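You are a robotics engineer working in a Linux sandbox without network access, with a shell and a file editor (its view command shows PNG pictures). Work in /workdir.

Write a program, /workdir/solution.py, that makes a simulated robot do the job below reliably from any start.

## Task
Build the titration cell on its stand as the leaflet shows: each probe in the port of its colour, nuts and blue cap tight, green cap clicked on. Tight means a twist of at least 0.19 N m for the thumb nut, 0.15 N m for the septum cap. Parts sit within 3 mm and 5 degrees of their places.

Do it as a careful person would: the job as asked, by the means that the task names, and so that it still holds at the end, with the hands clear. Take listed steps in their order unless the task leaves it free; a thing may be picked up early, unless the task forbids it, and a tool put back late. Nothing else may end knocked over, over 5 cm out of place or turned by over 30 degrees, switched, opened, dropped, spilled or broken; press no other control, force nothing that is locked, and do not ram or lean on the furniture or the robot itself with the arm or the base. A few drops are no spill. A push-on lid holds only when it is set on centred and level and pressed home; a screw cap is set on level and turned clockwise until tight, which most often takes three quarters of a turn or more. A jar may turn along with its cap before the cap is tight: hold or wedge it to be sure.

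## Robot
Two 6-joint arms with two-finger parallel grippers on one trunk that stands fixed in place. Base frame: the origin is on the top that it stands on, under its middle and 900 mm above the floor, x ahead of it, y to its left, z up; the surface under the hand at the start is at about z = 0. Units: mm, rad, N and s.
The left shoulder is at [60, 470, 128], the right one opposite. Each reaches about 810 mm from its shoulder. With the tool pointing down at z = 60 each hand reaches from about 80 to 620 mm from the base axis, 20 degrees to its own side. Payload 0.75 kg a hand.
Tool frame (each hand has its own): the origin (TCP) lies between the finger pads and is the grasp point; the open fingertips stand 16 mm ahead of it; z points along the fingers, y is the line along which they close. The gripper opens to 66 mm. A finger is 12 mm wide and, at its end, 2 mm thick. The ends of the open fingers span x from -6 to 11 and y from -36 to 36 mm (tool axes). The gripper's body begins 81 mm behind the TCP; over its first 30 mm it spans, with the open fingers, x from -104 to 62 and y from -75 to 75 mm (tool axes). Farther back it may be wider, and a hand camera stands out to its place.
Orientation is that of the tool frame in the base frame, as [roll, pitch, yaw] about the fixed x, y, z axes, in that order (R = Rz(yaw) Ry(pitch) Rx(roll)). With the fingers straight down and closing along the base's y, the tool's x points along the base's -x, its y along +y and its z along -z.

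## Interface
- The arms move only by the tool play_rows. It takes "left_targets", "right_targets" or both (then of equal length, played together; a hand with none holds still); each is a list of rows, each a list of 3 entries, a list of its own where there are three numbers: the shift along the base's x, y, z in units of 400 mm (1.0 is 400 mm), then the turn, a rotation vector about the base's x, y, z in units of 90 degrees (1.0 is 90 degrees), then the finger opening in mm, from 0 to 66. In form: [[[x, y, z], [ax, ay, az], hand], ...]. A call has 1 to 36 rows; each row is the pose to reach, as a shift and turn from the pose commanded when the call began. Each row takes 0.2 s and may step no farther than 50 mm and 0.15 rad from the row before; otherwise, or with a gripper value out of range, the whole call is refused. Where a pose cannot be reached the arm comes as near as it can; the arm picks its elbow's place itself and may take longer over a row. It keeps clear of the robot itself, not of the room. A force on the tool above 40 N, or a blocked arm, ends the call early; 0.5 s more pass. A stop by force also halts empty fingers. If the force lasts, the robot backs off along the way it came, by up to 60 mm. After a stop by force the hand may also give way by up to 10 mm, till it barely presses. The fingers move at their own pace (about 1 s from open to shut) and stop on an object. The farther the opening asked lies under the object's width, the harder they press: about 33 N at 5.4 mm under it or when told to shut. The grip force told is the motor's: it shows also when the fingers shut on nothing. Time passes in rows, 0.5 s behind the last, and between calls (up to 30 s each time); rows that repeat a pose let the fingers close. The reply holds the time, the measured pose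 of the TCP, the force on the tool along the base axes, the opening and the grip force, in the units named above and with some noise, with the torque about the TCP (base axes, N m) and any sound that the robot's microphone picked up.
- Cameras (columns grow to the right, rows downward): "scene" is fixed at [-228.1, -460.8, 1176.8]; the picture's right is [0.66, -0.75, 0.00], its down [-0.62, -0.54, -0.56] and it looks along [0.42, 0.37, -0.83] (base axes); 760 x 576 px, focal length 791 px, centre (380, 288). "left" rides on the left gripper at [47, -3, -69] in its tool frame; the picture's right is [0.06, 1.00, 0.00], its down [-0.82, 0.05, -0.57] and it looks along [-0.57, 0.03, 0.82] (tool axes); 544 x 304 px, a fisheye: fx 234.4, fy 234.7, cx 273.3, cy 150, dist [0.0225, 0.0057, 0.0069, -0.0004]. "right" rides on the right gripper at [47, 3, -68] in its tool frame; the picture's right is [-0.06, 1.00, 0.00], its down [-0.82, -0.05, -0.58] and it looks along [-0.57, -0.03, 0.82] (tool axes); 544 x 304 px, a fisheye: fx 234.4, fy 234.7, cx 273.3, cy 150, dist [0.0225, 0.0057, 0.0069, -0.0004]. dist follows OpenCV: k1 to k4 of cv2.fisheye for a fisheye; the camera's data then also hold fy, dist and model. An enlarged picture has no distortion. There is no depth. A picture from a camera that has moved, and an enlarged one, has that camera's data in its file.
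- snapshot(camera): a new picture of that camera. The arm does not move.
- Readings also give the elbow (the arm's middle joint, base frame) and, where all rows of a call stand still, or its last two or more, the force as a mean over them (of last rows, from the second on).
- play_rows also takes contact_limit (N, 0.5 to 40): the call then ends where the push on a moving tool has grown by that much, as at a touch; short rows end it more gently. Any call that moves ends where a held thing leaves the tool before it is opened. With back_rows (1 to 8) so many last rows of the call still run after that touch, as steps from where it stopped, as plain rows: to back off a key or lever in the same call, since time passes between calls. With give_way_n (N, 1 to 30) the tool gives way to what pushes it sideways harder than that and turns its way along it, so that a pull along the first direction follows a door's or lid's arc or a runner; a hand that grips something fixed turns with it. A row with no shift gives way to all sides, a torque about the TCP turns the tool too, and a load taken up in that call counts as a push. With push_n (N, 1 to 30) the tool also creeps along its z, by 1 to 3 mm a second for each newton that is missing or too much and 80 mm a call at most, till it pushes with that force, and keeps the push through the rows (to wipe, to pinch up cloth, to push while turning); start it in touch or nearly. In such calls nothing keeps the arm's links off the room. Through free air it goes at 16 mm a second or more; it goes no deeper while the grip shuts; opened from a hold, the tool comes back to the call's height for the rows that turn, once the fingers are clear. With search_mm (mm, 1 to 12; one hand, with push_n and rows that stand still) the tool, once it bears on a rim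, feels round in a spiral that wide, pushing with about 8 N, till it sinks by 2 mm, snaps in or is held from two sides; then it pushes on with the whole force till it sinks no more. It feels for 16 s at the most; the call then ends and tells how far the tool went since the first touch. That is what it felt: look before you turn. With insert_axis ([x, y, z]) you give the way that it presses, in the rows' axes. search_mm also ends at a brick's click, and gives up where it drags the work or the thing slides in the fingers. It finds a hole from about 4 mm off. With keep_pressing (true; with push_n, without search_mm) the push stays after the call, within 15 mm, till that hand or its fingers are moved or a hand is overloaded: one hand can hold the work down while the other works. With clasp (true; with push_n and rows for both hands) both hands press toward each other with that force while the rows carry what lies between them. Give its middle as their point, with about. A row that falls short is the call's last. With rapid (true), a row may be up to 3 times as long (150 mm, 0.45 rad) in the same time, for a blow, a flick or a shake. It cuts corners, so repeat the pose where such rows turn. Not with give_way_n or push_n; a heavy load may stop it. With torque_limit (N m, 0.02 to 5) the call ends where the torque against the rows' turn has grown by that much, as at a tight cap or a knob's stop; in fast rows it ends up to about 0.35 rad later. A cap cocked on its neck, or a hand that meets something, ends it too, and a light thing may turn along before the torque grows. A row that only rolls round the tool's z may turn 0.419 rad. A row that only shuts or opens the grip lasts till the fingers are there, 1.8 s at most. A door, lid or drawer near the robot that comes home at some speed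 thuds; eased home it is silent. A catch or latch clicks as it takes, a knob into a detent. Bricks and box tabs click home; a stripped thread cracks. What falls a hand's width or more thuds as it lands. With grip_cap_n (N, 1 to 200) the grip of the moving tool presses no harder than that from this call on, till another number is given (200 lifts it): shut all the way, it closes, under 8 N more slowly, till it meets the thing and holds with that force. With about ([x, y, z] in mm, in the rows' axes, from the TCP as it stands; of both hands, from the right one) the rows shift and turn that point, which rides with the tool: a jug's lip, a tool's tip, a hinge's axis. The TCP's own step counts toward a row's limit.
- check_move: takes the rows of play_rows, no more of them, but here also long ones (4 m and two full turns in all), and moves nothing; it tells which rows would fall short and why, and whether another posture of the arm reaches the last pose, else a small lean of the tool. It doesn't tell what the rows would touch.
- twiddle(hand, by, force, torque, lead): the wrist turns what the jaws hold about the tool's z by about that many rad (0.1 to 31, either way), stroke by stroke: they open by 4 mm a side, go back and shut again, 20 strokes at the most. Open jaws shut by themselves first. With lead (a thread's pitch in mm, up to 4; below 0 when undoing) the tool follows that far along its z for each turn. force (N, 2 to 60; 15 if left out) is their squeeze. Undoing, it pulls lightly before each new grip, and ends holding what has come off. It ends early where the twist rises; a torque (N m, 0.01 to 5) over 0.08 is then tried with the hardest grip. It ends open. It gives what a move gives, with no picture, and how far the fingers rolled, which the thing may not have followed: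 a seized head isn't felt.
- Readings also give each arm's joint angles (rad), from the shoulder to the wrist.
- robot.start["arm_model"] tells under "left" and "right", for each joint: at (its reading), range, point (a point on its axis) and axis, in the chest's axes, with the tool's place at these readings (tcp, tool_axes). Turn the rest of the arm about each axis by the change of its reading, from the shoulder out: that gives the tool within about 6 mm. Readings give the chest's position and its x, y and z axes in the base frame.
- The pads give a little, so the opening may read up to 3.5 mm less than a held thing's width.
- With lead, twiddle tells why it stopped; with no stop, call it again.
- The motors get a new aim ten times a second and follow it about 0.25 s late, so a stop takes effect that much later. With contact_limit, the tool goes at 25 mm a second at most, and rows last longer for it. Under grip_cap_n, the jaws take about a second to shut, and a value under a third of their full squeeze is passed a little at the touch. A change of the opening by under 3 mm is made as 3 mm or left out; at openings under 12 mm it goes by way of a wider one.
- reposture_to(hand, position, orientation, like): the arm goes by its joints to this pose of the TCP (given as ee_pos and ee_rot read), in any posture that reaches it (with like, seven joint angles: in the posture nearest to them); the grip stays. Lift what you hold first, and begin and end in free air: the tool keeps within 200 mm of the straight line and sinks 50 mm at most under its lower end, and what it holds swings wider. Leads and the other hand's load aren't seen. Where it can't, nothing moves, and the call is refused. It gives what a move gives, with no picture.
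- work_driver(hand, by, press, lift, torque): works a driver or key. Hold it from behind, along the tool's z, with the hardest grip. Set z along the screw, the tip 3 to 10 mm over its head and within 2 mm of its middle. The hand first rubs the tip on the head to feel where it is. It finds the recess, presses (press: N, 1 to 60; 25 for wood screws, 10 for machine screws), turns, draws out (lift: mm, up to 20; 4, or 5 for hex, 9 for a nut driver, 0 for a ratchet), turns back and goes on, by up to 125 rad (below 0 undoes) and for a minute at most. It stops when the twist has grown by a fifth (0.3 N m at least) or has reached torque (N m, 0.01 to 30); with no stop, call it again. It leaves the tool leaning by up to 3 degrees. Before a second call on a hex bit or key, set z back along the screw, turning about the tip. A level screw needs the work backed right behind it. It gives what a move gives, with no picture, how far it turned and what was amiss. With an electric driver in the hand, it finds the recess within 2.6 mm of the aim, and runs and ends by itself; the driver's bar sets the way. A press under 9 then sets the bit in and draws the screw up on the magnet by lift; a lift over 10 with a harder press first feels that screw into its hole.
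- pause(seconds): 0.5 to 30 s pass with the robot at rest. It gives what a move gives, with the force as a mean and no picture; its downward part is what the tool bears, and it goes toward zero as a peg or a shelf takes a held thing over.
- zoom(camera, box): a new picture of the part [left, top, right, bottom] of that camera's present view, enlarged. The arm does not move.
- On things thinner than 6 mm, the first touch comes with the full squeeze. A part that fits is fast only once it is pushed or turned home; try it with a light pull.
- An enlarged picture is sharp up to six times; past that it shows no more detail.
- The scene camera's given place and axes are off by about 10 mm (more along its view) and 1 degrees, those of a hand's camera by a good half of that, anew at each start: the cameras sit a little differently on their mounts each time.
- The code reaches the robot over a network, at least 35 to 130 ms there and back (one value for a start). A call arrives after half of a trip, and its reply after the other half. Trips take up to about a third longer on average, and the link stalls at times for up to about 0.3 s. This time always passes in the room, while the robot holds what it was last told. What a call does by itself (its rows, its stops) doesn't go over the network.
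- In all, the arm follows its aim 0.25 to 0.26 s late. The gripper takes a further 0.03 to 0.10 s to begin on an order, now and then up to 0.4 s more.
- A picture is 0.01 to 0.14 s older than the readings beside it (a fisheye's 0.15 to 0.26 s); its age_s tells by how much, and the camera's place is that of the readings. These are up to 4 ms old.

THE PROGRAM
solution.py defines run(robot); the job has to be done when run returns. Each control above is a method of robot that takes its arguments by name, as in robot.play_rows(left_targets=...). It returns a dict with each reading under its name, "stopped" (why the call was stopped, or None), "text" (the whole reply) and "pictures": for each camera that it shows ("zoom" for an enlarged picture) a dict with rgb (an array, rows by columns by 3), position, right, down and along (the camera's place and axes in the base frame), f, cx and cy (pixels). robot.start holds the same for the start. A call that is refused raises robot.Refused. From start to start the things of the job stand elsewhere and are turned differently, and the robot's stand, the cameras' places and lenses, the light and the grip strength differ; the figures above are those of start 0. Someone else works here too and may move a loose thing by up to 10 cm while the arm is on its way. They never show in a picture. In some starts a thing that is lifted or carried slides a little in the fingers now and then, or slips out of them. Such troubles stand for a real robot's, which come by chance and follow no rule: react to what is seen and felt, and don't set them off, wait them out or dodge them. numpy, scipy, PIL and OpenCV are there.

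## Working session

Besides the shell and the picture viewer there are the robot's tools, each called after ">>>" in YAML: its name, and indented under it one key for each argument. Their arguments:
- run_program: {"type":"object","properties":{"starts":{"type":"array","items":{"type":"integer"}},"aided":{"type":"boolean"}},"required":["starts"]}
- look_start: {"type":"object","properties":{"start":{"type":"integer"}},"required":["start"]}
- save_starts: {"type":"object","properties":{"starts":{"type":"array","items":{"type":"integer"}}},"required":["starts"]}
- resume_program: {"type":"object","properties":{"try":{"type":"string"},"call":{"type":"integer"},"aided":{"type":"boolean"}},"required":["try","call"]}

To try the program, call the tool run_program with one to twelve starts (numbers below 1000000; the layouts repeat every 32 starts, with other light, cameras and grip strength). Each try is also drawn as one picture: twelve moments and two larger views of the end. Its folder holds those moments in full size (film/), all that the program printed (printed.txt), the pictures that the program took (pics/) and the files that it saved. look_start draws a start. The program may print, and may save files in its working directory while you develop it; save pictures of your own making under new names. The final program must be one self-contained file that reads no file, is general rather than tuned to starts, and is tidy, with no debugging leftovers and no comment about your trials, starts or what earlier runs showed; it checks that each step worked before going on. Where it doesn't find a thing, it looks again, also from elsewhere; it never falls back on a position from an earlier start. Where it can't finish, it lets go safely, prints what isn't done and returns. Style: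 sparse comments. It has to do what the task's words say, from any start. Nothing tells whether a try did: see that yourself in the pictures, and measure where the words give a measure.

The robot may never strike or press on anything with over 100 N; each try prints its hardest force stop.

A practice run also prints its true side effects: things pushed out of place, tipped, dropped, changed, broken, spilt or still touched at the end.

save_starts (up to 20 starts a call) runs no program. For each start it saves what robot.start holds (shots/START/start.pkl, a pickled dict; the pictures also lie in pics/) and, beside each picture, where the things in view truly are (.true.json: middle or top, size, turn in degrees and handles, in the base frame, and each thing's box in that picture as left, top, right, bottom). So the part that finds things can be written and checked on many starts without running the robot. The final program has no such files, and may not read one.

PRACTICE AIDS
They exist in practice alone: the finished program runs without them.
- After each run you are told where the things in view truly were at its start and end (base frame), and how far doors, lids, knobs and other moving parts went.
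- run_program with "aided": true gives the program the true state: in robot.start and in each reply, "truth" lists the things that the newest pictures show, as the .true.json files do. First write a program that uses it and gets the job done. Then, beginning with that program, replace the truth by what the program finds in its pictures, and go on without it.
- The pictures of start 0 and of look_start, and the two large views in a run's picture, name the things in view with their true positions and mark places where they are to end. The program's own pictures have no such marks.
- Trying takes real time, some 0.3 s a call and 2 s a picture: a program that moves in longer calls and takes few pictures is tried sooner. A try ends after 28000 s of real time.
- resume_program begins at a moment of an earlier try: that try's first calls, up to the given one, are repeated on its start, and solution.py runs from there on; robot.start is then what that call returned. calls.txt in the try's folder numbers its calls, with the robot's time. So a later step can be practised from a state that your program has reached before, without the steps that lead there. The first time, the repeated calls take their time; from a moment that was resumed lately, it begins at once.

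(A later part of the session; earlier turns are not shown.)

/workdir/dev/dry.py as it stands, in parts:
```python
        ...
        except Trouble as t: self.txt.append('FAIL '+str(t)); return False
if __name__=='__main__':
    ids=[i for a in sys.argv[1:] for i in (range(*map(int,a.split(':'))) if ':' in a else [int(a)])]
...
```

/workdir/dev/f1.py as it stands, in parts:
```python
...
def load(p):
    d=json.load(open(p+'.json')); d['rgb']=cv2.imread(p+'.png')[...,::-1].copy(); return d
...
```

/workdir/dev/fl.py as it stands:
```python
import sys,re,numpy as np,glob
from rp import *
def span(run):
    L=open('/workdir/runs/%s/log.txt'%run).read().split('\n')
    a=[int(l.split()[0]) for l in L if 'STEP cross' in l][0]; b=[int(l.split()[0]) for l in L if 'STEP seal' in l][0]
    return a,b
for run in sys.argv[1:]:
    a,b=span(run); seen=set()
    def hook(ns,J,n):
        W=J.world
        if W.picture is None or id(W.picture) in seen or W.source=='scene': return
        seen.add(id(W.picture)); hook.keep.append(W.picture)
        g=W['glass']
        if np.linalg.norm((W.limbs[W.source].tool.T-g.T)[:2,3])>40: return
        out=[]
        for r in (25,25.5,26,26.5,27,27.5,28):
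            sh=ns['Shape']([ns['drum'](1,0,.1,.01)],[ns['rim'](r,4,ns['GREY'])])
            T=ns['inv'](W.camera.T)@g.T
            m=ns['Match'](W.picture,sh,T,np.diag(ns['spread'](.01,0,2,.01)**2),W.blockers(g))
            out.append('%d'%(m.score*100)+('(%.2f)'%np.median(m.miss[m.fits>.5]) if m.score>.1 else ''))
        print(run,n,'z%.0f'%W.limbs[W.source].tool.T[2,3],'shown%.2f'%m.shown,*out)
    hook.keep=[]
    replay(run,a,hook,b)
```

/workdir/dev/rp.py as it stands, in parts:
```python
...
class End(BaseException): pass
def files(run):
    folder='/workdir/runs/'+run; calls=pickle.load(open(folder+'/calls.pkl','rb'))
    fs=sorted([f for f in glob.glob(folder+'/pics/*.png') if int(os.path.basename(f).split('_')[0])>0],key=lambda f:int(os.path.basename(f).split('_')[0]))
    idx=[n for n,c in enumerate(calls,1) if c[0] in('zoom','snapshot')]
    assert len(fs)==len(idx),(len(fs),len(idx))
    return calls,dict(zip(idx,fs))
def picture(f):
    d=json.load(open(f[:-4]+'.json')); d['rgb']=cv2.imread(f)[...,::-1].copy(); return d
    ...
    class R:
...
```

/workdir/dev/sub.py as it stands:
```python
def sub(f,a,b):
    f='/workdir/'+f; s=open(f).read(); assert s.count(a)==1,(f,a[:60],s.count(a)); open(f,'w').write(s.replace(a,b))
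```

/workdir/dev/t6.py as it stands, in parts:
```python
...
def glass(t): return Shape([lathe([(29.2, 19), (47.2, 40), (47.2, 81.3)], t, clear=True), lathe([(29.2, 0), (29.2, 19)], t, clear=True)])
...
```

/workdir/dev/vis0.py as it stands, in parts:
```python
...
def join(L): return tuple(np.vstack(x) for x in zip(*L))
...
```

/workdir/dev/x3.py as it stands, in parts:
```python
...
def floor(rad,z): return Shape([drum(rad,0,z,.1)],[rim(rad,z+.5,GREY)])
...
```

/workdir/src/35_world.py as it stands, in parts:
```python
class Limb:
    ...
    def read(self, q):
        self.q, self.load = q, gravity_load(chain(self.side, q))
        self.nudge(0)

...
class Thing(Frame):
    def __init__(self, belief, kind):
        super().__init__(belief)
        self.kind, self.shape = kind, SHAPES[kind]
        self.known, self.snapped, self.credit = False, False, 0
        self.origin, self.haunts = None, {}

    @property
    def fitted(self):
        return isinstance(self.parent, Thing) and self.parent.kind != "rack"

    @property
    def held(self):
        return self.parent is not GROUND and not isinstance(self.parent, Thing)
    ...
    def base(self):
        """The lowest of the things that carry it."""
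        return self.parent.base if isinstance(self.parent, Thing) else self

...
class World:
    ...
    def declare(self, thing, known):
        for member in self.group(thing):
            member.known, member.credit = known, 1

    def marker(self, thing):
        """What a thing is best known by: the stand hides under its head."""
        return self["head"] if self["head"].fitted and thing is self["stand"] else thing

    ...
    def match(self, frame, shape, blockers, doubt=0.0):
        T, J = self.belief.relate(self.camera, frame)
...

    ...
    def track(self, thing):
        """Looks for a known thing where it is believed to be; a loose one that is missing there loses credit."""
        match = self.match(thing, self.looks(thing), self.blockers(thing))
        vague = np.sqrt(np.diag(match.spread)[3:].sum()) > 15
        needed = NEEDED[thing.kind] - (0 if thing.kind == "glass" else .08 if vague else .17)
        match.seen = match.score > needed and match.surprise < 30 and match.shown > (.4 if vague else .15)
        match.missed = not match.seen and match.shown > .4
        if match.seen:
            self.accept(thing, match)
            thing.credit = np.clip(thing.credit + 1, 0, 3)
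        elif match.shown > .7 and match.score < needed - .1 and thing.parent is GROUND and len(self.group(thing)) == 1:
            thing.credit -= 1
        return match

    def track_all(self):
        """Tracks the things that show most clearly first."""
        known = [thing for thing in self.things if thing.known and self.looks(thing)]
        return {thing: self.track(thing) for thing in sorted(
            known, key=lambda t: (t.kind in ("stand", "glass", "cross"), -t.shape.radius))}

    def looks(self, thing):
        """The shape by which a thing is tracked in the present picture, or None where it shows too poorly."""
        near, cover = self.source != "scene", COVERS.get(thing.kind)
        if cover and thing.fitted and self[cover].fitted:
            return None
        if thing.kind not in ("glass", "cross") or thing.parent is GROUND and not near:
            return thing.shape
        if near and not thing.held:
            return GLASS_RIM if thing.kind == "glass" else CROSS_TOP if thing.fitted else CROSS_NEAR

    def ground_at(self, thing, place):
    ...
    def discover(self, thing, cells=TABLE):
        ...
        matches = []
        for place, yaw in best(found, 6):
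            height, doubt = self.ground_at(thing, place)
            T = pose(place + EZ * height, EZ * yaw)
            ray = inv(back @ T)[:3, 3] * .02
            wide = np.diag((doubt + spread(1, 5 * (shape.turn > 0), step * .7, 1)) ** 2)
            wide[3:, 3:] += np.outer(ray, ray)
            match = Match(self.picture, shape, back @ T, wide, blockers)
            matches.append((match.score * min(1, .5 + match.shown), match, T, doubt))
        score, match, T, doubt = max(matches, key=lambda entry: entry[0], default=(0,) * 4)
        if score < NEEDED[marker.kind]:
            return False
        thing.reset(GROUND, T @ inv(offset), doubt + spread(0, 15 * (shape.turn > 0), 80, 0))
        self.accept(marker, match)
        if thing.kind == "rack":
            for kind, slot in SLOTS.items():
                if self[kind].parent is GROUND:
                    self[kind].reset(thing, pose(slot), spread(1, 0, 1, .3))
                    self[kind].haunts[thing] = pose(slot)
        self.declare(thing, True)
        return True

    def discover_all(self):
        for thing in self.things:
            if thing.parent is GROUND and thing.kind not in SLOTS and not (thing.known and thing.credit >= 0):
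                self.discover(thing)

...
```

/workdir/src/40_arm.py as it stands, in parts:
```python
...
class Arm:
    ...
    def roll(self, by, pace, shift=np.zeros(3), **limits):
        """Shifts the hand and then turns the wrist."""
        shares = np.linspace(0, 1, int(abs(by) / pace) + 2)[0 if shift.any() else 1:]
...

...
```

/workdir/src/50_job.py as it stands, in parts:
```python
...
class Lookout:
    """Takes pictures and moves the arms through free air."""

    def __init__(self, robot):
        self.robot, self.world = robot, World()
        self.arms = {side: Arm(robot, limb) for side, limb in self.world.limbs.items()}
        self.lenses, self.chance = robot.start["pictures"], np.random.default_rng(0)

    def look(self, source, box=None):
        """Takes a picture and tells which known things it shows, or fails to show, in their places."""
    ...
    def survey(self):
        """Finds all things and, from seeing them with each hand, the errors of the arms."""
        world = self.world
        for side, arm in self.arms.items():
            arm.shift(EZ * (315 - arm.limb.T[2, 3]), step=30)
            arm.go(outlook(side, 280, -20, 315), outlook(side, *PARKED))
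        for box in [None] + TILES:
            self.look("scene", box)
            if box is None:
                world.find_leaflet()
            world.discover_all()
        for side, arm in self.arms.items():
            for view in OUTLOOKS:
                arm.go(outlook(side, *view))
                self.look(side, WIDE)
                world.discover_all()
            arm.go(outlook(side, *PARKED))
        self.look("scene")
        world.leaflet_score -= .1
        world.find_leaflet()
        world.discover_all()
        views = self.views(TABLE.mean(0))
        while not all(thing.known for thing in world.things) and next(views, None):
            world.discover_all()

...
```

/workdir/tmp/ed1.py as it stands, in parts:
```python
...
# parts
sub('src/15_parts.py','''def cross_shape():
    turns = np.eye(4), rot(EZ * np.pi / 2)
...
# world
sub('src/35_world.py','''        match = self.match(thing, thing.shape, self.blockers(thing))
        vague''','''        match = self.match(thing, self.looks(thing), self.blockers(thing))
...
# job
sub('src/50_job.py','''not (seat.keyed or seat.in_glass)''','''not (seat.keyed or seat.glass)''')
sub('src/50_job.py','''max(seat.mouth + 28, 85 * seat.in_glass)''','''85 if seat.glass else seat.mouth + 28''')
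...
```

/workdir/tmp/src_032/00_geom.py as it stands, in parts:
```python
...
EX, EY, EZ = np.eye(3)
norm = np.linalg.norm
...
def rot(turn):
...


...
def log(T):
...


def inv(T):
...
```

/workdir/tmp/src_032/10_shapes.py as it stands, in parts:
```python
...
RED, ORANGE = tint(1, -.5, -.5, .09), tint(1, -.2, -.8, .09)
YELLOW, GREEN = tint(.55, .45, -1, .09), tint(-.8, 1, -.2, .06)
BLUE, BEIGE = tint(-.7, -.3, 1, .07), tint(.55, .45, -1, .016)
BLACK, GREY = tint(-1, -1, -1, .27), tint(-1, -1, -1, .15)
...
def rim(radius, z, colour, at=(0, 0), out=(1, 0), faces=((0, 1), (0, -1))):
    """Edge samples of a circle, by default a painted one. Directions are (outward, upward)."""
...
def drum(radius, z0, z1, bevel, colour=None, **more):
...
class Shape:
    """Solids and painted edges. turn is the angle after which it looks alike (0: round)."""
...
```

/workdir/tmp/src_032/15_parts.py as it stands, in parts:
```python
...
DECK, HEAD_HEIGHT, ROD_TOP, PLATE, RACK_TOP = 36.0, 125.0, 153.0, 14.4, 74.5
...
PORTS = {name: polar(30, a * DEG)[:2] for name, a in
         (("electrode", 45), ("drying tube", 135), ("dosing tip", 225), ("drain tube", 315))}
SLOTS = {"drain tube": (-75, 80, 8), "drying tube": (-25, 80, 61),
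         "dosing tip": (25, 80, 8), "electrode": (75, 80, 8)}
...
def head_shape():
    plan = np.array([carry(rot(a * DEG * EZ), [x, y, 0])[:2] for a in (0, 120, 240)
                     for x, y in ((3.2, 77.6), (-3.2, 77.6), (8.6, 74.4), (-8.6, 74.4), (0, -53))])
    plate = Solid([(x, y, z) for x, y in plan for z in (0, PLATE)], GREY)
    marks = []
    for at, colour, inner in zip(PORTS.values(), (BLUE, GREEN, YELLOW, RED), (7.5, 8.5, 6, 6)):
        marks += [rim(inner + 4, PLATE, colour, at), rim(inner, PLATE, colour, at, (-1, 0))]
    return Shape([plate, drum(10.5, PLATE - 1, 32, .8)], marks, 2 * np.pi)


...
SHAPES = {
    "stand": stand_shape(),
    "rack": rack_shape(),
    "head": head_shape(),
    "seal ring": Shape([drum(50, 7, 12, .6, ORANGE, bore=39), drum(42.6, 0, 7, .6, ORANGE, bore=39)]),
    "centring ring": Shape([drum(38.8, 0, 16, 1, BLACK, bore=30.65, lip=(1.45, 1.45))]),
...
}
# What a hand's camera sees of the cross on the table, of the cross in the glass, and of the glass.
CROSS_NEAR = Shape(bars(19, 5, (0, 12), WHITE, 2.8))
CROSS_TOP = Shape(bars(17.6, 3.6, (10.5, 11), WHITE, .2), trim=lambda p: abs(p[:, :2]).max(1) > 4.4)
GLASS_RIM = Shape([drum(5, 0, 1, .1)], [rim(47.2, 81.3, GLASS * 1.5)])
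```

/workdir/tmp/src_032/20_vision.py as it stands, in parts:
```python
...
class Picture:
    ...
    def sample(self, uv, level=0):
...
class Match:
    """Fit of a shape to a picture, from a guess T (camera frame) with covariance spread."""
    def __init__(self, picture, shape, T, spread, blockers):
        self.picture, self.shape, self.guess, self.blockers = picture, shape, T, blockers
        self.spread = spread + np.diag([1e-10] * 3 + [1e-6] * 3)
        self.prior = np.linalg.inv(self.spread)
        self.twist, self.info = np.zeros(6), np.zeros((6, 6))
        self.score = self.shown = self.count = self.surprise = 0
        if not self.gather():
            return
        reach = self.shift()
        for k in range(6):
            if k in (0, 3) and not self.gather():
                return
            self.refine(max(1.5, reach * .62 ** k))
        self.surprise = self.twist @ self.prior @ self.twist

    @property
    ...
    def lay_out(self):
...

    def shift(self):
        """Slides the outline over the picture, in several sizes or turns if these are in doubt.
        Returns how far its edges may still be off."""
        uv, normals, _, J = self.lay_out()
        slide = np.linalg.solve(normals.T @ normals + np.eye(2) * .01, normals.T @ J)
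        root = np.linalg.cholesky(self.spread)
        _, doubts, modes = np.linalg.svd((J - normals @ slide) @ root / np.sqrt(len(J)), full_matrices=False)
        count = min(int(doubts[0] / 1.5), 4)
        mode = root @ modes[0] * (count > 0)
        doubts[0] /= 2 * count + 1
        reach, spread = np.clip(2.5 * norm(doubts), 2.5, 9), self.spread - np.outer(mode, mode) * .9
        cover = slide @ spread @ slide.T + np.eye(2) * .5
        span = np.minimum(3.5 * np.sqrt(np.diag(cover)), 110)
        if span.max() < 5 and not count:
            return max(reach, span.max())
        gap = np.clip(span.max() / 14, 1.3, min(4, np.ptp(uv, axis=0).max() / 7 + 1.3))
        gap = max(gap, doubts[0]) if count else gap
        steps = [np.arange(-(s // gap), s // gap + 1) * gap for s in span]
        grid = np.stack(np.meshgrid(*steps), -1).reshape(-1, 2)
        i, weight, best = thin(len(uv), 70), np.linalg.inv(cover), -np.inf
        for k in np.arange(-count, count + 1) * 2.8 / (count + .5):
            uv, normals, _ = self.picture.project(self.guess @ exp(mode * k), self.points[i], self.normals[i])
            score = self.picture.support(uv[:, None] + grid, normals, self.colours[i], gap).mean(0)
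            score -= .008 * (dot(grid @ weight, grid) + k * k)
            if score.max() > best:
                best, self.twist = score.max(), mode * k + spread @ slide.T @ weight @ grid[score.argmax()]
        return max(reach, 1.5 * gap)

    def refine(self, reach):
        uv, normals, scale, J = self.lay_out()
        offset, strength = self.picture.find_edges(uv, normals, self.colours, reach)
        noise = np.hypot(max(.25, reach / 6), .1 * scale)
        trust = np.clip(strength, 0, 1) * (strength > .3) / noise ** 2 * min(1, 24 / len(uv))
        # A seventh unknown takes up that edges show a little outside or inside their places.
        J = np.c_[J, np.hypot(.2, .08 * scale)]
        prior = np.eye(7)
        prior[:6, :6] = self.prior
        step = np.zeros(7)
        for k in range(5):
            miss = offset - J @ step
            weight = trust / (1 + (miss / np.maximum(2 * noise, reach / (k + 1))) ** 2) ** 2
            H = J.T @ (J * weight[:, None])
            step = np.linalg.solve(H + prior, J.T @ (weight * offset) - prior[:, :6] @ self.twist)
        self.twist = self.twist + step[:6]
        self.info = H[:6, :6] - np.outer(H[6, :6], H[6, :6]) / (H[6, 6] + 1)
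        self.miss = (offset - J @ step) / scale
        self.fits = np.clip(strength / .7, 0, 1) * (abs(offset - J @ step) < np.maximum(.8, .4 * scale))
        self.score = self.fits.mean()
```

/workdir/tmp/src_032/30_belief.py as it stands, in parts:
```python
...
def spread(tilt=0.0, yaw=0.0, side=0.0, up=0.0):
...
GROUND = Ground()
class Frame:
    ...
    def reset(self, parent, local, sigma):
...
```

View /workdir/tmp/m.png

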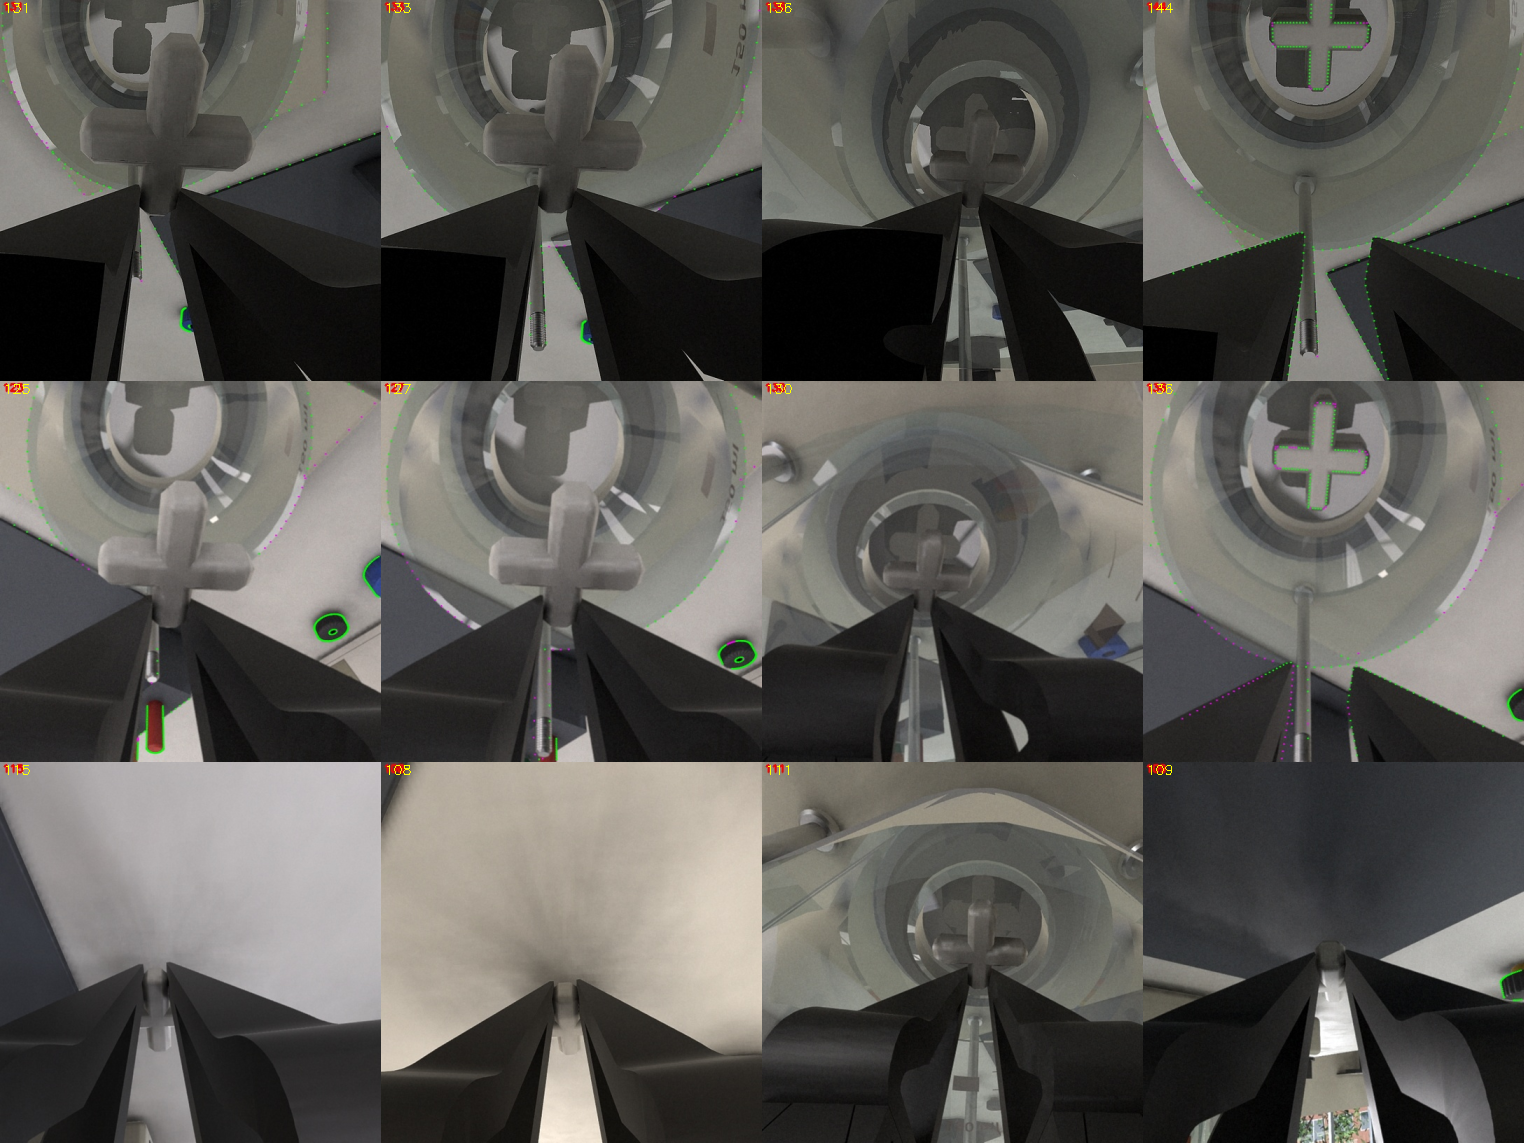

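```bash
cd /workdir/dev; python - <<'E'
import pickle,numpy as np,glob,re
from scipy.spatial.transform import Rotation as R
for r in sorted(glob.glob('../runs/03[23]_*')):
    calls=pickle.load(open(r+'/calls.pkl','rb'))
    L=open(r+'/log.txt').read().split('\n')
    for l in L:
        m=re.match(r'\s*(\d+) seated',l)
        if not m: continue
        n=int(m[1]); name,k,rep=calls[n-1]
        t={u['name']:u for u in rep.get('truth') or []}
        side='left' if 'left_targets' in k else 'right'
        if not(8<rep[side+'_width']<10.5 and 55<rep[side+'_ee_pos'][2]<80 and 'stirring cross' in t and abs(t['stirring cross']['centre'][2]-48)<3): continue
        Rm=R.from_euler('xyz',rep[side+'_ee_rot']).as_matrix(); ax=Rm[:2,:2]/np.linalg.norm(Rm[:2,:2],axis=0)
        o=[]
        for j in range(n-8,n+4):
            nm,kk,rp=calls[j]
            if nm!='play_rows': continue
            t={u['name']:np.array(u['centre']) for u in rp.get('truth') or []}
            if not all(x in t for x in('stirring cross','glass titration cell','cell stirrer stand')): o.append('-'); continue
            s=t['cell stirrer stand']
            o.append('z%d c(%d,%d)g(%d,%d)'%(t['stirring cross'][2],*np.round((t['stirring cross']-s)[:2]@ax),*np.round((t['glass titration cell']-s)[:2]@ax)))
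        print(r[8:],n,' '.join(o))
E
sed -i 's/for r in (25,25.5,26,26.5,27,27.5,28):/for r,col in ((26.8,ns["GREY"]),(26.8,-ns["BEIGE"]),(26.8,-ns["BEIGE"]+ns["GREY"]*.3),(26.8,-ns["BEIGE"]*.5),(25,-ns["BEIGE"]),(28.5,-ns["BEIGE"])):/; s/ns\[.rim.\](r,4,ns\[.GREY.\])/ns["rim"](r,4,col)/' fl.py; python fl.py 033_start10 033_start1 033_start7 033_start13 033_start6 033_start12
```

```text
032_start0 137 z58 c(1,1)g(0,1) z52 c(1,1)g(0,1) z51 c(0,1)g(0,1) z51 c(-1,-1)g(-1,0) z51 c(-1,0)g(-1,0) z48 c(-1,0)g(-1,0) z48 c(-1,0)g(-1,0) z48 c(-3,1)g(-3,1) z48 c(-3,0)g(-2,0)
032_start14 144 z58 c(-1,1)g(-1,1) z51 c(-1,1)g(-1,1) z51 c(-2,0)g(-1,1) z52 c(0,2)g(-1,1) z52 c(-1,1)g(-1,1) z48 c(-1,0)g(-1,1) z48 c(0,0)g(-1,1) z48 c(-1,-2)g(-2,-1) z48 c(-1,-2)g(-2,-1)
032_start17 245 z133 c(0,0)g(-1,0) z58 c(-1,1)g(-1,0) z53 c(-1,0)g(-1,0) z48 c(-1,0)g(-1,0) z48 c(-2,2)g(-2,1) z48 c(-2,2)g(-2,1) z48 c(-2,1)g(-1,0)
032_start3 219 z56 c(-1,-2)g(-1,-2) z50 c(-1,-2)g(-1,-2) z50 c(1,-1)g(-1,-2) z50 c(0,-2)g(-1,-2) z49 c(-1,-2)g(-1,-2) z48 c(0,-2)g(0,-2) z48 c(-1,-3)g(-1,-3) z48 c(-1,-3)g(-1,-3)
032_start4 288 z130 c(-3,-5)g(2,-2) z54 c(0,-2)g(2,-2) z52 c(-1,-3)g(2,-2) z48 c(-1,-3)g(1,-2) z48 c(-1,-3)g(1,-2) z48 c(-1,-2)g(-1,-2) z48 c(-1,-2)g(-1,-2)
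033_start1 140 z57 c(1,-1)g(1,-1) z52 c(1,-1)g(1,-1) z53 c(1,1)g(1,-1) z52 c(1,1)g(1,-1) z48 c(1,0)g(1,-1) z48 c(1,0)g(1,-1) z48 c(-2,1)g(-2,1) z48 c(-2,1)g(-2,1)
033_start10 167 z134 c(0,-1)g(2,1) z58 c(-1,-2)g(2,1) z52 c(-1,-1)g(1,0) z48 c(-1,-2)g(1,0) z48 c(0,-2)g(1,0) z48 c(-1,-4)g(0,-2) z48 c(-1,-4)g(-1,-2)
033_start12 114 z132 c(2,2)g(3,1) z58 c(2,0)g(3,1) z52 c(3,1)g(3,1) z52 c(2,2)g(3,1) z48 c(2,2)g(2,2) z48 c(1,2)g(2,2) z48 c(0,1)g(-2,2) z48 c(0,1)g(-2,2)
033_start13 132 z134 c(3,0)g(2,0) z57 c(1,0)g(2,0) z52 c(1,0)g(2,0) z48 c(2,1)g(1,0) z48 c(1,2)g(1,0) z48 c(-1,2)g(-1,0) z48 c(-1,2)g(-1,0)
033_start15 252 z133 c(-2,1)g(0,1) z57 c(0,0)g(0,1) z52 c(-1,1)g(0,1) z51 c(-1,0)g(0,1) z48 c(-2,1)g(0,1) z48 c(-1,1)g(1,1) z48 c(-3,1)g(-2,0) z48 c(-4,0)g(-2,-1)
033_start15 280 z60 c(3,1)g(2,-1) z54 c(4,0)g(2,-1) z54 c(4,0)g(2,-1) z54 c(3,1)g(2,-1) z49 c(3,1)g(2,-1) z49 c(4,0)g(2,-1) z48 c(1,2)g(-1,0) z48 c(1,2)g(-1,0)
033_start15 305 z56 c(-1,-1)g(1,0) z53 c(-1,-1)g(1,0) z51 c(0,-1)g(1,-1) z51 c(-1,-1)g(1,-1) z48 c(-1,0)g(0,0) z48 c(-1,0)g(1,-1) z48 c(-4,0)g(-2,-1) z48 c(-3,0)g(-2,-1)
033_start18 138 z58 c(2,0)g(0,-2) z52 c(2,1)g(0,-2) z52 c(2,1)g(0,-2) z52 c(2,1)g(0,-2) z52 c(2,0)g(0,-2) z49 c(2,0)g(0,-2) z49 c(2,0)g(0,-2) z48 c(0,1)g(-1,-1) z48 c(0,1)g(-1,-1)
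033_start18 161 z135 c(0,0)g(1,1) z58 c(0,0)g(1,1) z52 c(0,0)g(1,1) z48 c(1,-1)g(1,1) z48 c(1,-2)g(1,1) z48 c(-1,-3)g(-1,-1) z48 c(-1,-3)g(-1,-1)
033_start18 185 z135 c(2,1)g(1,0) z59 c(3,1)g(1,0) z52 c(3,1)g(1,0) z53 c(2,1)g(1,0) z48 c(2,1)g(1,0) z48 c(2,1)g(1,0) z48 c(-1,2)g(-2,1) z48 c(-1,2)g(-2,1)
033_start36 235 z132 c(0,-3)g(-1,-1) z57 c(0,-3)g(-1,-1) z51 c(0,-4)g(-1,-1) z51 c(-1,-4)g(-1,-1) z48 c(0,-3)g(-1,-1) z48 c(0,-3)g(-1,-1) z48 c(0,-3)g(-1,-2) z48 c(0,-3)g(-1,-2)
033_start36 263 z58 c(-1,-2)g(-1,-2) z53 c(0,-2)g(-1,-2) z53 c(-1,0)g(-1,-2) z52 c(1,-1)g(-1,-2) z53 c(0,-1)g(-1,-2) z48 c(-1,-1)g(-1,-2) z48 c(-1,-1)g(-1,-2) z48 c(-1,-1)g(-1,-1) z48 c(-1,-1)g(-1,-1)
033_start5 149 z134 c(1,0)g(0,0) z58 c(1,0)g(0,0) z53 c(0,1)g(0,0) z52 c(1,0)g(0,0) z48 c(1,0)g(0,0) z48 c(0,0)g(0,0) z48 c(-1,0)g(-1,0) z48 c(-2,-1)g(-2,-1)
033_start6 146 z134 c(1,0)g(1,-2) z58 c(3,0)g(1,-2) z53 c(1,-1)g(1,-2) z49 c(0,-1)g(1,-2) z49 c(1,-1)g(1,-2) z48 c(0,0)g(-1,-1) z48 c(0,0)g(-1,-1)
033_start7 182 z131 c(0,-2)g(0,0) z59 c(-1,-2)g(0,0) z54 c(-1,-1)g(0,0) z52 c(-1,-1)g(0,0) z49 c(-1,-1)g(0,0) z48 c(-1,0)g(0,1) z48 c(-2,-2)g(-2,0) z48 c(-2,-2)g(-2,0)
033_start9 133 z134 c(0,2)g(0,2) z58 c(0,2)g(0,2) z52 c(0,2)g(0,2) z48 c(0,2)g(0,2) z48 c(0,2)g(0,2) z48 c(-1,2)g(-1,2) z48 c(-1,2)g(-1,2)
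033_start10 160 z186 shown0.35 97(0.01) 77(-0.03) 93(-0.01) 51(-0.02) 68(0.01) 56(0.03)
033_start10 162 z149 shown0.41 96(-0.00) 68(-0.01) 90(0.01) 39(-0.00) 56(0.02) 50(0.01)
033_start10 165 z74 shown0.28 90(0.01) 41(0.00) 71(-0.00) 24(0.02) 38(-0.02) 38(-0.06)
033_start10 171 z185 shown0.52 99(0.01) 87(-0.01) 100(0.01) 67(-0.02) 54(0.01) 58(0.00)
033_start1 131 z184 shown0.31 34(-0.01) 100(0.01) 100(-0.00) 94(0.01) 64(0.00) 80(-0.01)
033_start1 133 z148 shown0.15 88(0.01) 84(0.01) 91(0.00) 77(-0.02) 50(0.05) 18(-0.03)
033_start1 136 z73 shown0.69 64(0.02) 56(0.01) 75(0.03) 46(0.01) 55(0.02) 43(-0.01)
033_start1 144 z185 shown0.56 66(0.02) 89(0.04) 100(0.01) 87(0.05) 63(0.02) 59(0.02)
033_start7 174 z186 shown0.42 100(0.01) 62(0.03) 90(-0.00) 37(0.03) 37(0.01) 41(-0.02)
033_start7 176 z147 shown0.39 90(0.01) 60(-0.02) 78(-0.00) 34(-0.02) 38(-0.02) 45(0.01)
033_start7 179 z75 shown0.27 79(0.01) 50(0.02) 70(0.01) 33(0.05) 32(0.01) 57(0.01)
033_start7 186 z187 shown0.58 94(0.01) 66(0.00) 90(0.01) 40(0.02) 44(0.03) 47(-0.01)
033_start13 125 z183 shown0.44 60(0.01) 81(0.02) 83(0.01) 62(0.01) 35(0.03) 61(-0.02)
033_start13 127 z150 shown0.38 56(0.00) 72(0.01) 70(0.02) 52(0.00) 40(0.03) 69(-0.02)
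033_start13 130 z73 shown0.26 67(0.01) 60(0.04) 75(0.02) 42(0.01) 43(-0.01) 59(-0.03)
033_start13 136 z183 shown0.51 67(0.03) 70(0.01) 78(-0.01) 54(0.01) 41(0.01) 52(-0.06)
033_start6 139 z184 shown0.29 100(0.01) 100(0.02) 100(0.02) 94(0.02) 64(0.01) 40(-0.03)
033_start6 141 z149 shown0.25 97(0.00) 93(-0.00) 97(0.00) 82(0.01) 58(0.03) 66(0.01)
033_start6 144 z74 shown0.25 72(0.02) 50(0.03) 71(0.02) 44(0.03) 26(-0.03) 50(0.01)
033_start6 150 z184 shown0.47 100(0.01) 99(0.01) 100(0.01) 91(0.01) 45(-0.01) 60(-0.05)
033_start12 106 z184 shown0.49 100(0.02) 89(0.01) 99(-0.00) 69(-0.01) 42(-0.01) 55(-0.02)
033_start12 108 z146 shown0.40 93(-0.00) 77(-0.02) 90(0.00) 61(-0.01) 45(-0.04) 56(-0.01)
033_start12 111 z71 shown0.27 76(-0.01) 70(-0.02) 77(0.01) 56(-0.01) 44(0.02) 52(-0.01)
033_start12 118 z183 shown0.42 91(0.01) 74(-0.01) 88(0.01) 57(-0.01) 46(0.03) 64(-0.02)
```

```bash
cd /workdir; cp -r src tmp/src_033; cat dev/sub.py; cat dev/build.py; cat src/00_geom.py | sed -n 1,40p; ls runs/033_start11/pics | head -5; ls runs | awk -F_ '{print $1}' | uniq -c | tail -22 | tr '\n' ' '
```

```text
def sub(f,a,b):
    f='/workdir/'+f; s=open(f).read(); assert s.count(a)==1,(f,a[:60],s.count(a)); open(f,'w').write(s.replace(a,b))
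"""usage: build.py [extra dev files or python statements...]   (none: the clean program)"""
import sys,glob
parts=[open(f).read().strip('\n') for f in sorted(glob.glob('/workdir/src/[0-9]*.py'))]+[open('/workdir/dev/'+f).read() if f.endswith('.py') else f for f in sys.argv[1:]]
open('/workdir/solution.py','w').write('\n\n\n'.join(parts)+'\n')
"""Builds the titration cell. Units: mm, rad, N. A twist is (rotation, shift)."""
from collections import namedtuple
from contextlib import suppress
from dataclasses import dataclass, replace
from functools import cache
from itertools import islice, product, takewhile

import cv2
import numpy as np
from scipy.spatial import ConvexHull
from scipy.spatial.transform import Rotation

cv2.setNumThreads(1)
DEG = np.pi / 180
EX, EY, EZ = np.eye(3)
norm = np.linalg.norm


class Trouble(Exception):
    """A step did not work."""


# ---------------------------------------------------------------- geometry

def unit(v):
    return v / np.maximum(norm(v, axis=-1, keepdims=True), 1e-12)


def dot(a, b):
    return (a * b).sum(-1)


def cross(a, b):
    return a[..., [1, 2, 0]] * b[..., [2, 0, 1]] - a[..., [2, 0, 1]] * b[..., [1, 2, 0]]


def wrap(angle):
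    return (angle + np.pi) % (2 * np.pi) - np.pi


000_left.json
000_left.png
000_right.json
000_right.png
000_scene.json
      4 012       1 013       1 014       1 015       4 016       1 017       6 018       1 019       1 020       1 021       4 022       1 023       1 024       6 025       1 026       1 027       1 028       1 029       1 030       1 031       6 032      12 033 
```

```bash
cd /workdir/dev; python - <<'E'
from sub import sub
sub('src/15_parts.py','''    marks = []
    for at, colour, inner in zip(PORTS.values(), (BLUE, GREEN, YELLOW, RED), (7.5, 8.5, 6, 6)):
        marks += [rim(inner + 4, PLATE, colour, at), rim(inner, PLATE, colour, at, (-1, 0))]
    return Shape([plate, drum(10.5, PLATE - 1, 32, .8)], marks, 2 * np.pi)
''','''    return Shape([plate, drum(10.5, PLATE - 1, 32, .8)], PORT_MARKS, 2 * np.pi)
''')
sub('src/15_parts.py','''SLOTS = {"drain''','''PORT_MARKS = [mark for at, colour, inner in zip(PORTS.values(), (BLUE, GREEN, YELLOW, RED), (7.5, 8.5, 6, 6))
              for mark in (rim(inner + 4, PLATE, colour, at), rim(inner, PLATE, colour, at, (-1, 0)))]
SLOTS = {"drain''')
sub('src/15_parts.py','''# What a hand's camera sees of the cross on the table, of the cross in the glass, and of the glass.
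''','''# What a hand's camera sees of the cross on the table and in the glass, and of the glass: its rim or mirroring floor.
''')
sub('src/15_parts.py','''GLASS * 1.5)])
''','''GLASS * 1.5)])
GLASS_FLOOR = Shape([drum(5, 0, 1, .1)], [rim(26.8, 4, .3 * GREY - BEIGE)])
# From how many sides a body looks alike, and the finer marks that tell these apart.
TELLTALES = {"stand": (4, Shape(SHAPES["stand"].solids[2:])), "head": (3, Shape(SHAPES["head"].solids[1:], PORT_MARKS))}
''')
sub('src/35_world.py','''        self.origin, self.haunts = None, {}
''','''        self.origin, self.haunts = None, {}
        self.votes = np.zeros(TELLTALES[kind][0]) if kind in TELLTALES else np.array([np.inf, 0])

    @property
    def certainty(self):
        """How much more speaks for its believed turn than for one that looks alike."""
        return self.votes[0] - self.votes[1:].max()
''')
sub('src/35_world.py','''            thing.credit = np.clip(thing.credit + 1, 0, 3)
''','''            thing.credit = np.clip(thing.credit + 1, 0, 3)
            self.vote(thing)
''')
sub('src/35_world.py','''    def track_all(self):''','''    def vote(self, thing):
        """Weighs the turns in which a thing looks alike, and turns it round if another has more for it."""
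        if thing.certainty > 3 or thing.held:
            return
        count, marks = TELLTALES[thing.kind]
        turns = [rot(EZ * 2 * np.pi * k / count) for k in range(count)]
        T, blockers = inv(self.camera.T) @ thing.T, self.blockers(thing)
        matches = [Match(self.picture, marks, T @ turn, np.diag(spread(.2, 1.5, 2, 1) ** 2), blockers) for turn in turns]
        thing.votes += [(match.score - .3) * match.shown for match in matches]
        best = thing.votes.argmax()
        if best:
            thing.base.reset(GROUND, thing.base.T @ turns[best], spread(.15, 3, 6, .2))
            thing.votes = np.roll(thing.votes, -best)

    def track_all(self):''')
sub('src/35_world.py','''        if near and not thing.held:
            return GLASS_RIM if thing.kind == "glass" else CROSS_TOP if thing.fitted else CROSS_NEAR
''','''        if not near or thing.held:
            return None
        if thing.kind == "glass":
            return GLASS_FLOOR if thing.fitted and self["cross"].parent is not GROUND else GLASS_RIM
        return CROSS_TOP if thing.fitted else CROSS_NEAR
''')
sub('src/35_world.py','''            matches.append((match.score * min(1, .5 + match.shown), match, T, doubt))
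''','''            if match.score and not (shape.solids[0].colour is BLACK and match.is_coloured()):
                matches.append((match.score * min(1, .5 + match.shown), match, T, doubt))
''')
sub('src/35_world.py','''        self.declare(thing, True)
        return True

    def discover_all''','''        self.declare(thing, True)
        if marker.kind in TELLTALES:
            marker.votes[:] = 0
            self.vote(marker)
        return True

    def discover_all''')
sub('src/20_vision.py','''    def shift(self):''','''    def is_coloured(self):
        uv, normals, scale, _ = self.lay_out()
        inside = np.median(self.picture.sample(uv - normals * 3 * np.median(scale)), axis=0)
        return np.ptp(inside) > .3 * inside.mean() + 6

    def shift(self):''')
sub('src/50_job.py','''while not all(thing.known for thing in world.things) and next''','''while not all(thing.known and thing.certainty > .4 for thing in world.things) and next''')
E
cat > sv.py <<'E'
"""Replays the fixed part of the survey of runs with the present src."""
import sys,types,os,tempfile,glob,pickle,subprocess
from rp import *
def code():
    parts=[open(f).read() for f in sorted(glob.glob('/workdir/src/[0-9]*.py'))]+[open('/workdir/dev/log.py').read()]
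    mod=types.ModuleType('solution'); sys.modules['solution']=mod; exec(compile('\n\n'.join(parts),'solution','exec'),mod.__dict__); return mod.__dict__
def survey(run,patch=None):
    calls,pics=files(run); os.chdir(tempfile.mkdtemp()); ns=code(); D=ns['D']
    if patch: patch(ns)
    start=dict(calls[0][2]); start['pictures']={c:picture('/workdir/runs/%s/pics/000_%s.png'%(run,c)) for c in('scene','left','right')}
    cur=[0]
    class R:
        Refused=type('Refused',(Exception,),{})
        def __getattr__(s,name):
            def f(**k):
                if name=='play_rows':
                    if cur[0]>=40: raise End
                    if calls[cur[0]][0]==name: cur[0]+=1
                    return dict(calls[cur[0]-1][2])
                while calls[cur[0]][0]=='play_rows': cur[0]+=1
                cur[0]+=1; n=cur[0]; c=calls[n-1]
                if n>41 or c[0]!=name or c[1].get('box')!=k.get('box'): raise End
                rep=dict(c[2]); rep['pictures']={'zoom' if name=='zoom' else k['camera']:picture(pics[n])}; return rep
            return f
    r=R(); r.start=start; J=ns['Job'](ns['Proxy'](r))
    try: J.survey()
    except End: pass
    return ns,J,calls,cur[0]
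def report(ns,J,calls,n):
    T=[]
    for c in calls[:60]:
        for u in c[2].get('truth') or []:
            if not any(v['name']==u['name'] and np.hypot(*np.subtract(v['centre'],u['centre'])[:2])<5 for v in T): T.append(u)
    o=[]
    for th in J.world.things:
        c=[u for u in T if ns['NAMES'].get(u['name'])==th.kind]
        if not th.known: o.append('UNKNOWN:'+th.kind); continue
        if not c: continue
        u=min(c,key=lambda u:np.linalg.norm(th.middle-u['centre'])); d=np.linalg.norm((th.middle-u['centre'])[:2])
        if d>(25 if th.kind=='head' else 12): o.append('OFF:%s %.0f'%(th.kind,d))
        if th.kind in('stand','head'): o.append('%s %s'%(th.kind,th.votes.round(1)))
    return n,' '.join(o)
if __name__=='__main__':
    for run in sys.argv[1:]:
        vals=[]
        def patch(ns):
            M=ns['Match']; old=M.is_coloured
            def ic(self):
                uv,normals,scale,_=self.lay_out(); i=np.median(self.picture.sample(uv-normals*3*np.median(scale)),axis=0)
                if self.score>.7: vals.append(round(float(np.ptp(i)/(.3*i.mean()+6)),1))
                return old(self)
            M.is_coloured=ic
        print(run,*report(*survey(run,patch)),sorted(set(vals)),flush=True)
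E
(python sv.py 033_start{11,1,5,6,7,9,10,12} > ../tmp/sv1.txt 2>&1 &) ; python sv.py 033_start{13,15,18,36} 032_start{0,3,4,14,17} 2>&1 | tail -20; sleep 20; cat ../tmp/sv1.txt
```

```text
numpy/_core/fromnumeric.py:3860: RuntimeWarning: Mean of empty slice.
  return _methods._mean(a, axis=axis, dtype=dtype,
numpy/_core/_methods.py:144: RuntimeWarning: invalid value encountered in scalar divide
  ret = ret.dtype.type(ret / rcount)
Traceback (most recent call last):
  File "/workdir/dev/sv.py", line 53, in <module>
    print(run,*report(*survey(run,patch)),sorted(set(vals)),flush=True)
                       ~~~~~~^^^^^^^^^^^
  File "/workdir/dev/sv.py", line 26, in survey
    try: J.survey()
         ~~~~~~~~^^
  File "solution", line 1944, in survey
  File "solution", line 1061, in discover_all
  File "solution", line 2454, in new
  File "solution", line 1040, in discover
  File "/workdir/dev/sv.py", line 49, in ic
    uv,normals,scale,_=self.lay_out(); i=np.median(self.picture.sample(uv-normals*3*np.median(scale)),axis=0)
                                                   ~~~~~~~~~~~~~~~~~~~^^^^^^^^^^^^^^^^^^^^^^^^^^^^^^^
  File "solution", line 366, in sample
ValueError: cannot reshape array of size 0 into shape (0,newaxis,2)
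033_start11 40 stand [ 0.8 -0.3 -0.4 -0.5] head [ 1.5 -0.7 -0.6] [0.1, 0.2, 1.5]
033_start1 40 stand [ 2.4 -0.8 -0.8 -0.8] head [ 2.8 -1.  -1. ] [0.1]
033_start5 39 stand [ 2.3 -1.3 -1.3 -1. ] head [ 1.5 -0.8 -0.8] [0.0, 0.1, 0.2]
033_start6 39 stand [ 2.  -0.6 -1.1 -0.3] head [ 2.8 -1.  -1. ] [0.0, 0.1, 0.2, 0.4, 1.2, 1.5, 2.3, 2.4]
```

```bash
cd /workdir/dev; python - <<'E'
from sub import sub
sub('src/20_vision.py','''        self.surprise = self.twist @ self.prior @ self.twist
''','''        self.score, self.surprise = self.fits.mean(), self.twist @ self.prior @ self.twist
''')
sub('src/20_vision.py','''        self.score = self.fits.mean()
''','')
E
cat ../tmp/sv1.txt | tail -4; (python sv.py 033_start{13,15,18,36} > ../tmp/sv2.txt 2>&1 &) ; python sv.py 032_start{0,3,4,14,17} 2>&1 | tail -20; cat ../tmp/sv1.txt | tail -4; cat ../tmp/sv2.txt
```

```text
033_start1 40 stand [ 2.4 -0.8 -0.8 -0.8] head [ 2.8 -1.  -1. ] [0.1]
033_start5 39 stand [ 2.3 -1.3 -1.3 -1. ] head [ 1.5 -0.8 -0.8] [0.0, 0.1, 0.2]
033_start6 39 stand [ 2.  -0.6 -1.1 -0.3] head [ 2.8 -1.  -1. ] [0.0, 0.1, 0.2, 0.4, 1.2, 1.5, 2.3, 2.4]
033_start7 38 stand [ 2.  -1.2 -1.3 -1.2] head [ 2.6 -1.  -0.9] [0.0, 0.1]
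032_start0 39 stand [ 2.3 -1.  -1.1 -1. ] head [ 2.4 -0.8 -0.8] [0.1, 0.2]
032_start3 40 stand [ 2.4 -1.  -0.9 -0.7] head [ 2.7 -1.3 -1.2] [0.0, 0.1]
032_start4 40 stand [ 2.7 -0.4 -0.8 -0.8] head [ 2.1 -1.1 -1. ] [0.2, 0.3]
032_start14 40 stand [ 2.1 -1.  -1.3 -1.1] head [ 2.7 -1.  -0.9] [0.1]
032_start17 39 stand [ 3.  -0.4 -0.9 -1. ] head [ 2.2 -0.9 -0.9] [0.0, 0.1, 0.2]
033_start7 38 stand [ 2.  -1.2 -1.3 -1.2] head [ 2.6 -1.  -0.9] [0.0, 0.1]
033_start9 40 stand [ 2.6 -1.2 -1.3 -0.8] head [ 2.4 -1.  -0.9] [0.1]
033_start10 38 stand [ 1.7 -1.4 -1.7 -1.5] head [ 1.4 -1.  -0.8] [0.0, 0.2]
033_start12 40 stand [ 2.2 -1.1 -1.3 -0.8] head [ 2.4 -0.9 -0.9] [0.1, 0.2]
033_start13 40 stand [ 1.5 -0.6 -0.7 -0.8] head [ 1.5 -0.9 -0.8] [0.1]
033_start15 40 stand [ 3.  -0.4 -0.9 -1. ] head [ 2.  -1.3 -1.1] [0.0, 0.1]
033_start18 40 stand [ 2.9 -0.7 -0.7  0.4] head [ 2.6 -0.9 -0.7] [0.1, 0.2, 0.6, 1.2, 1.4]
033_start36 40 stand [ 2.6 -0.7 -0.5 -0.5] head [ 2.2 -1.  -0.9] [0.1, 0.2]
```

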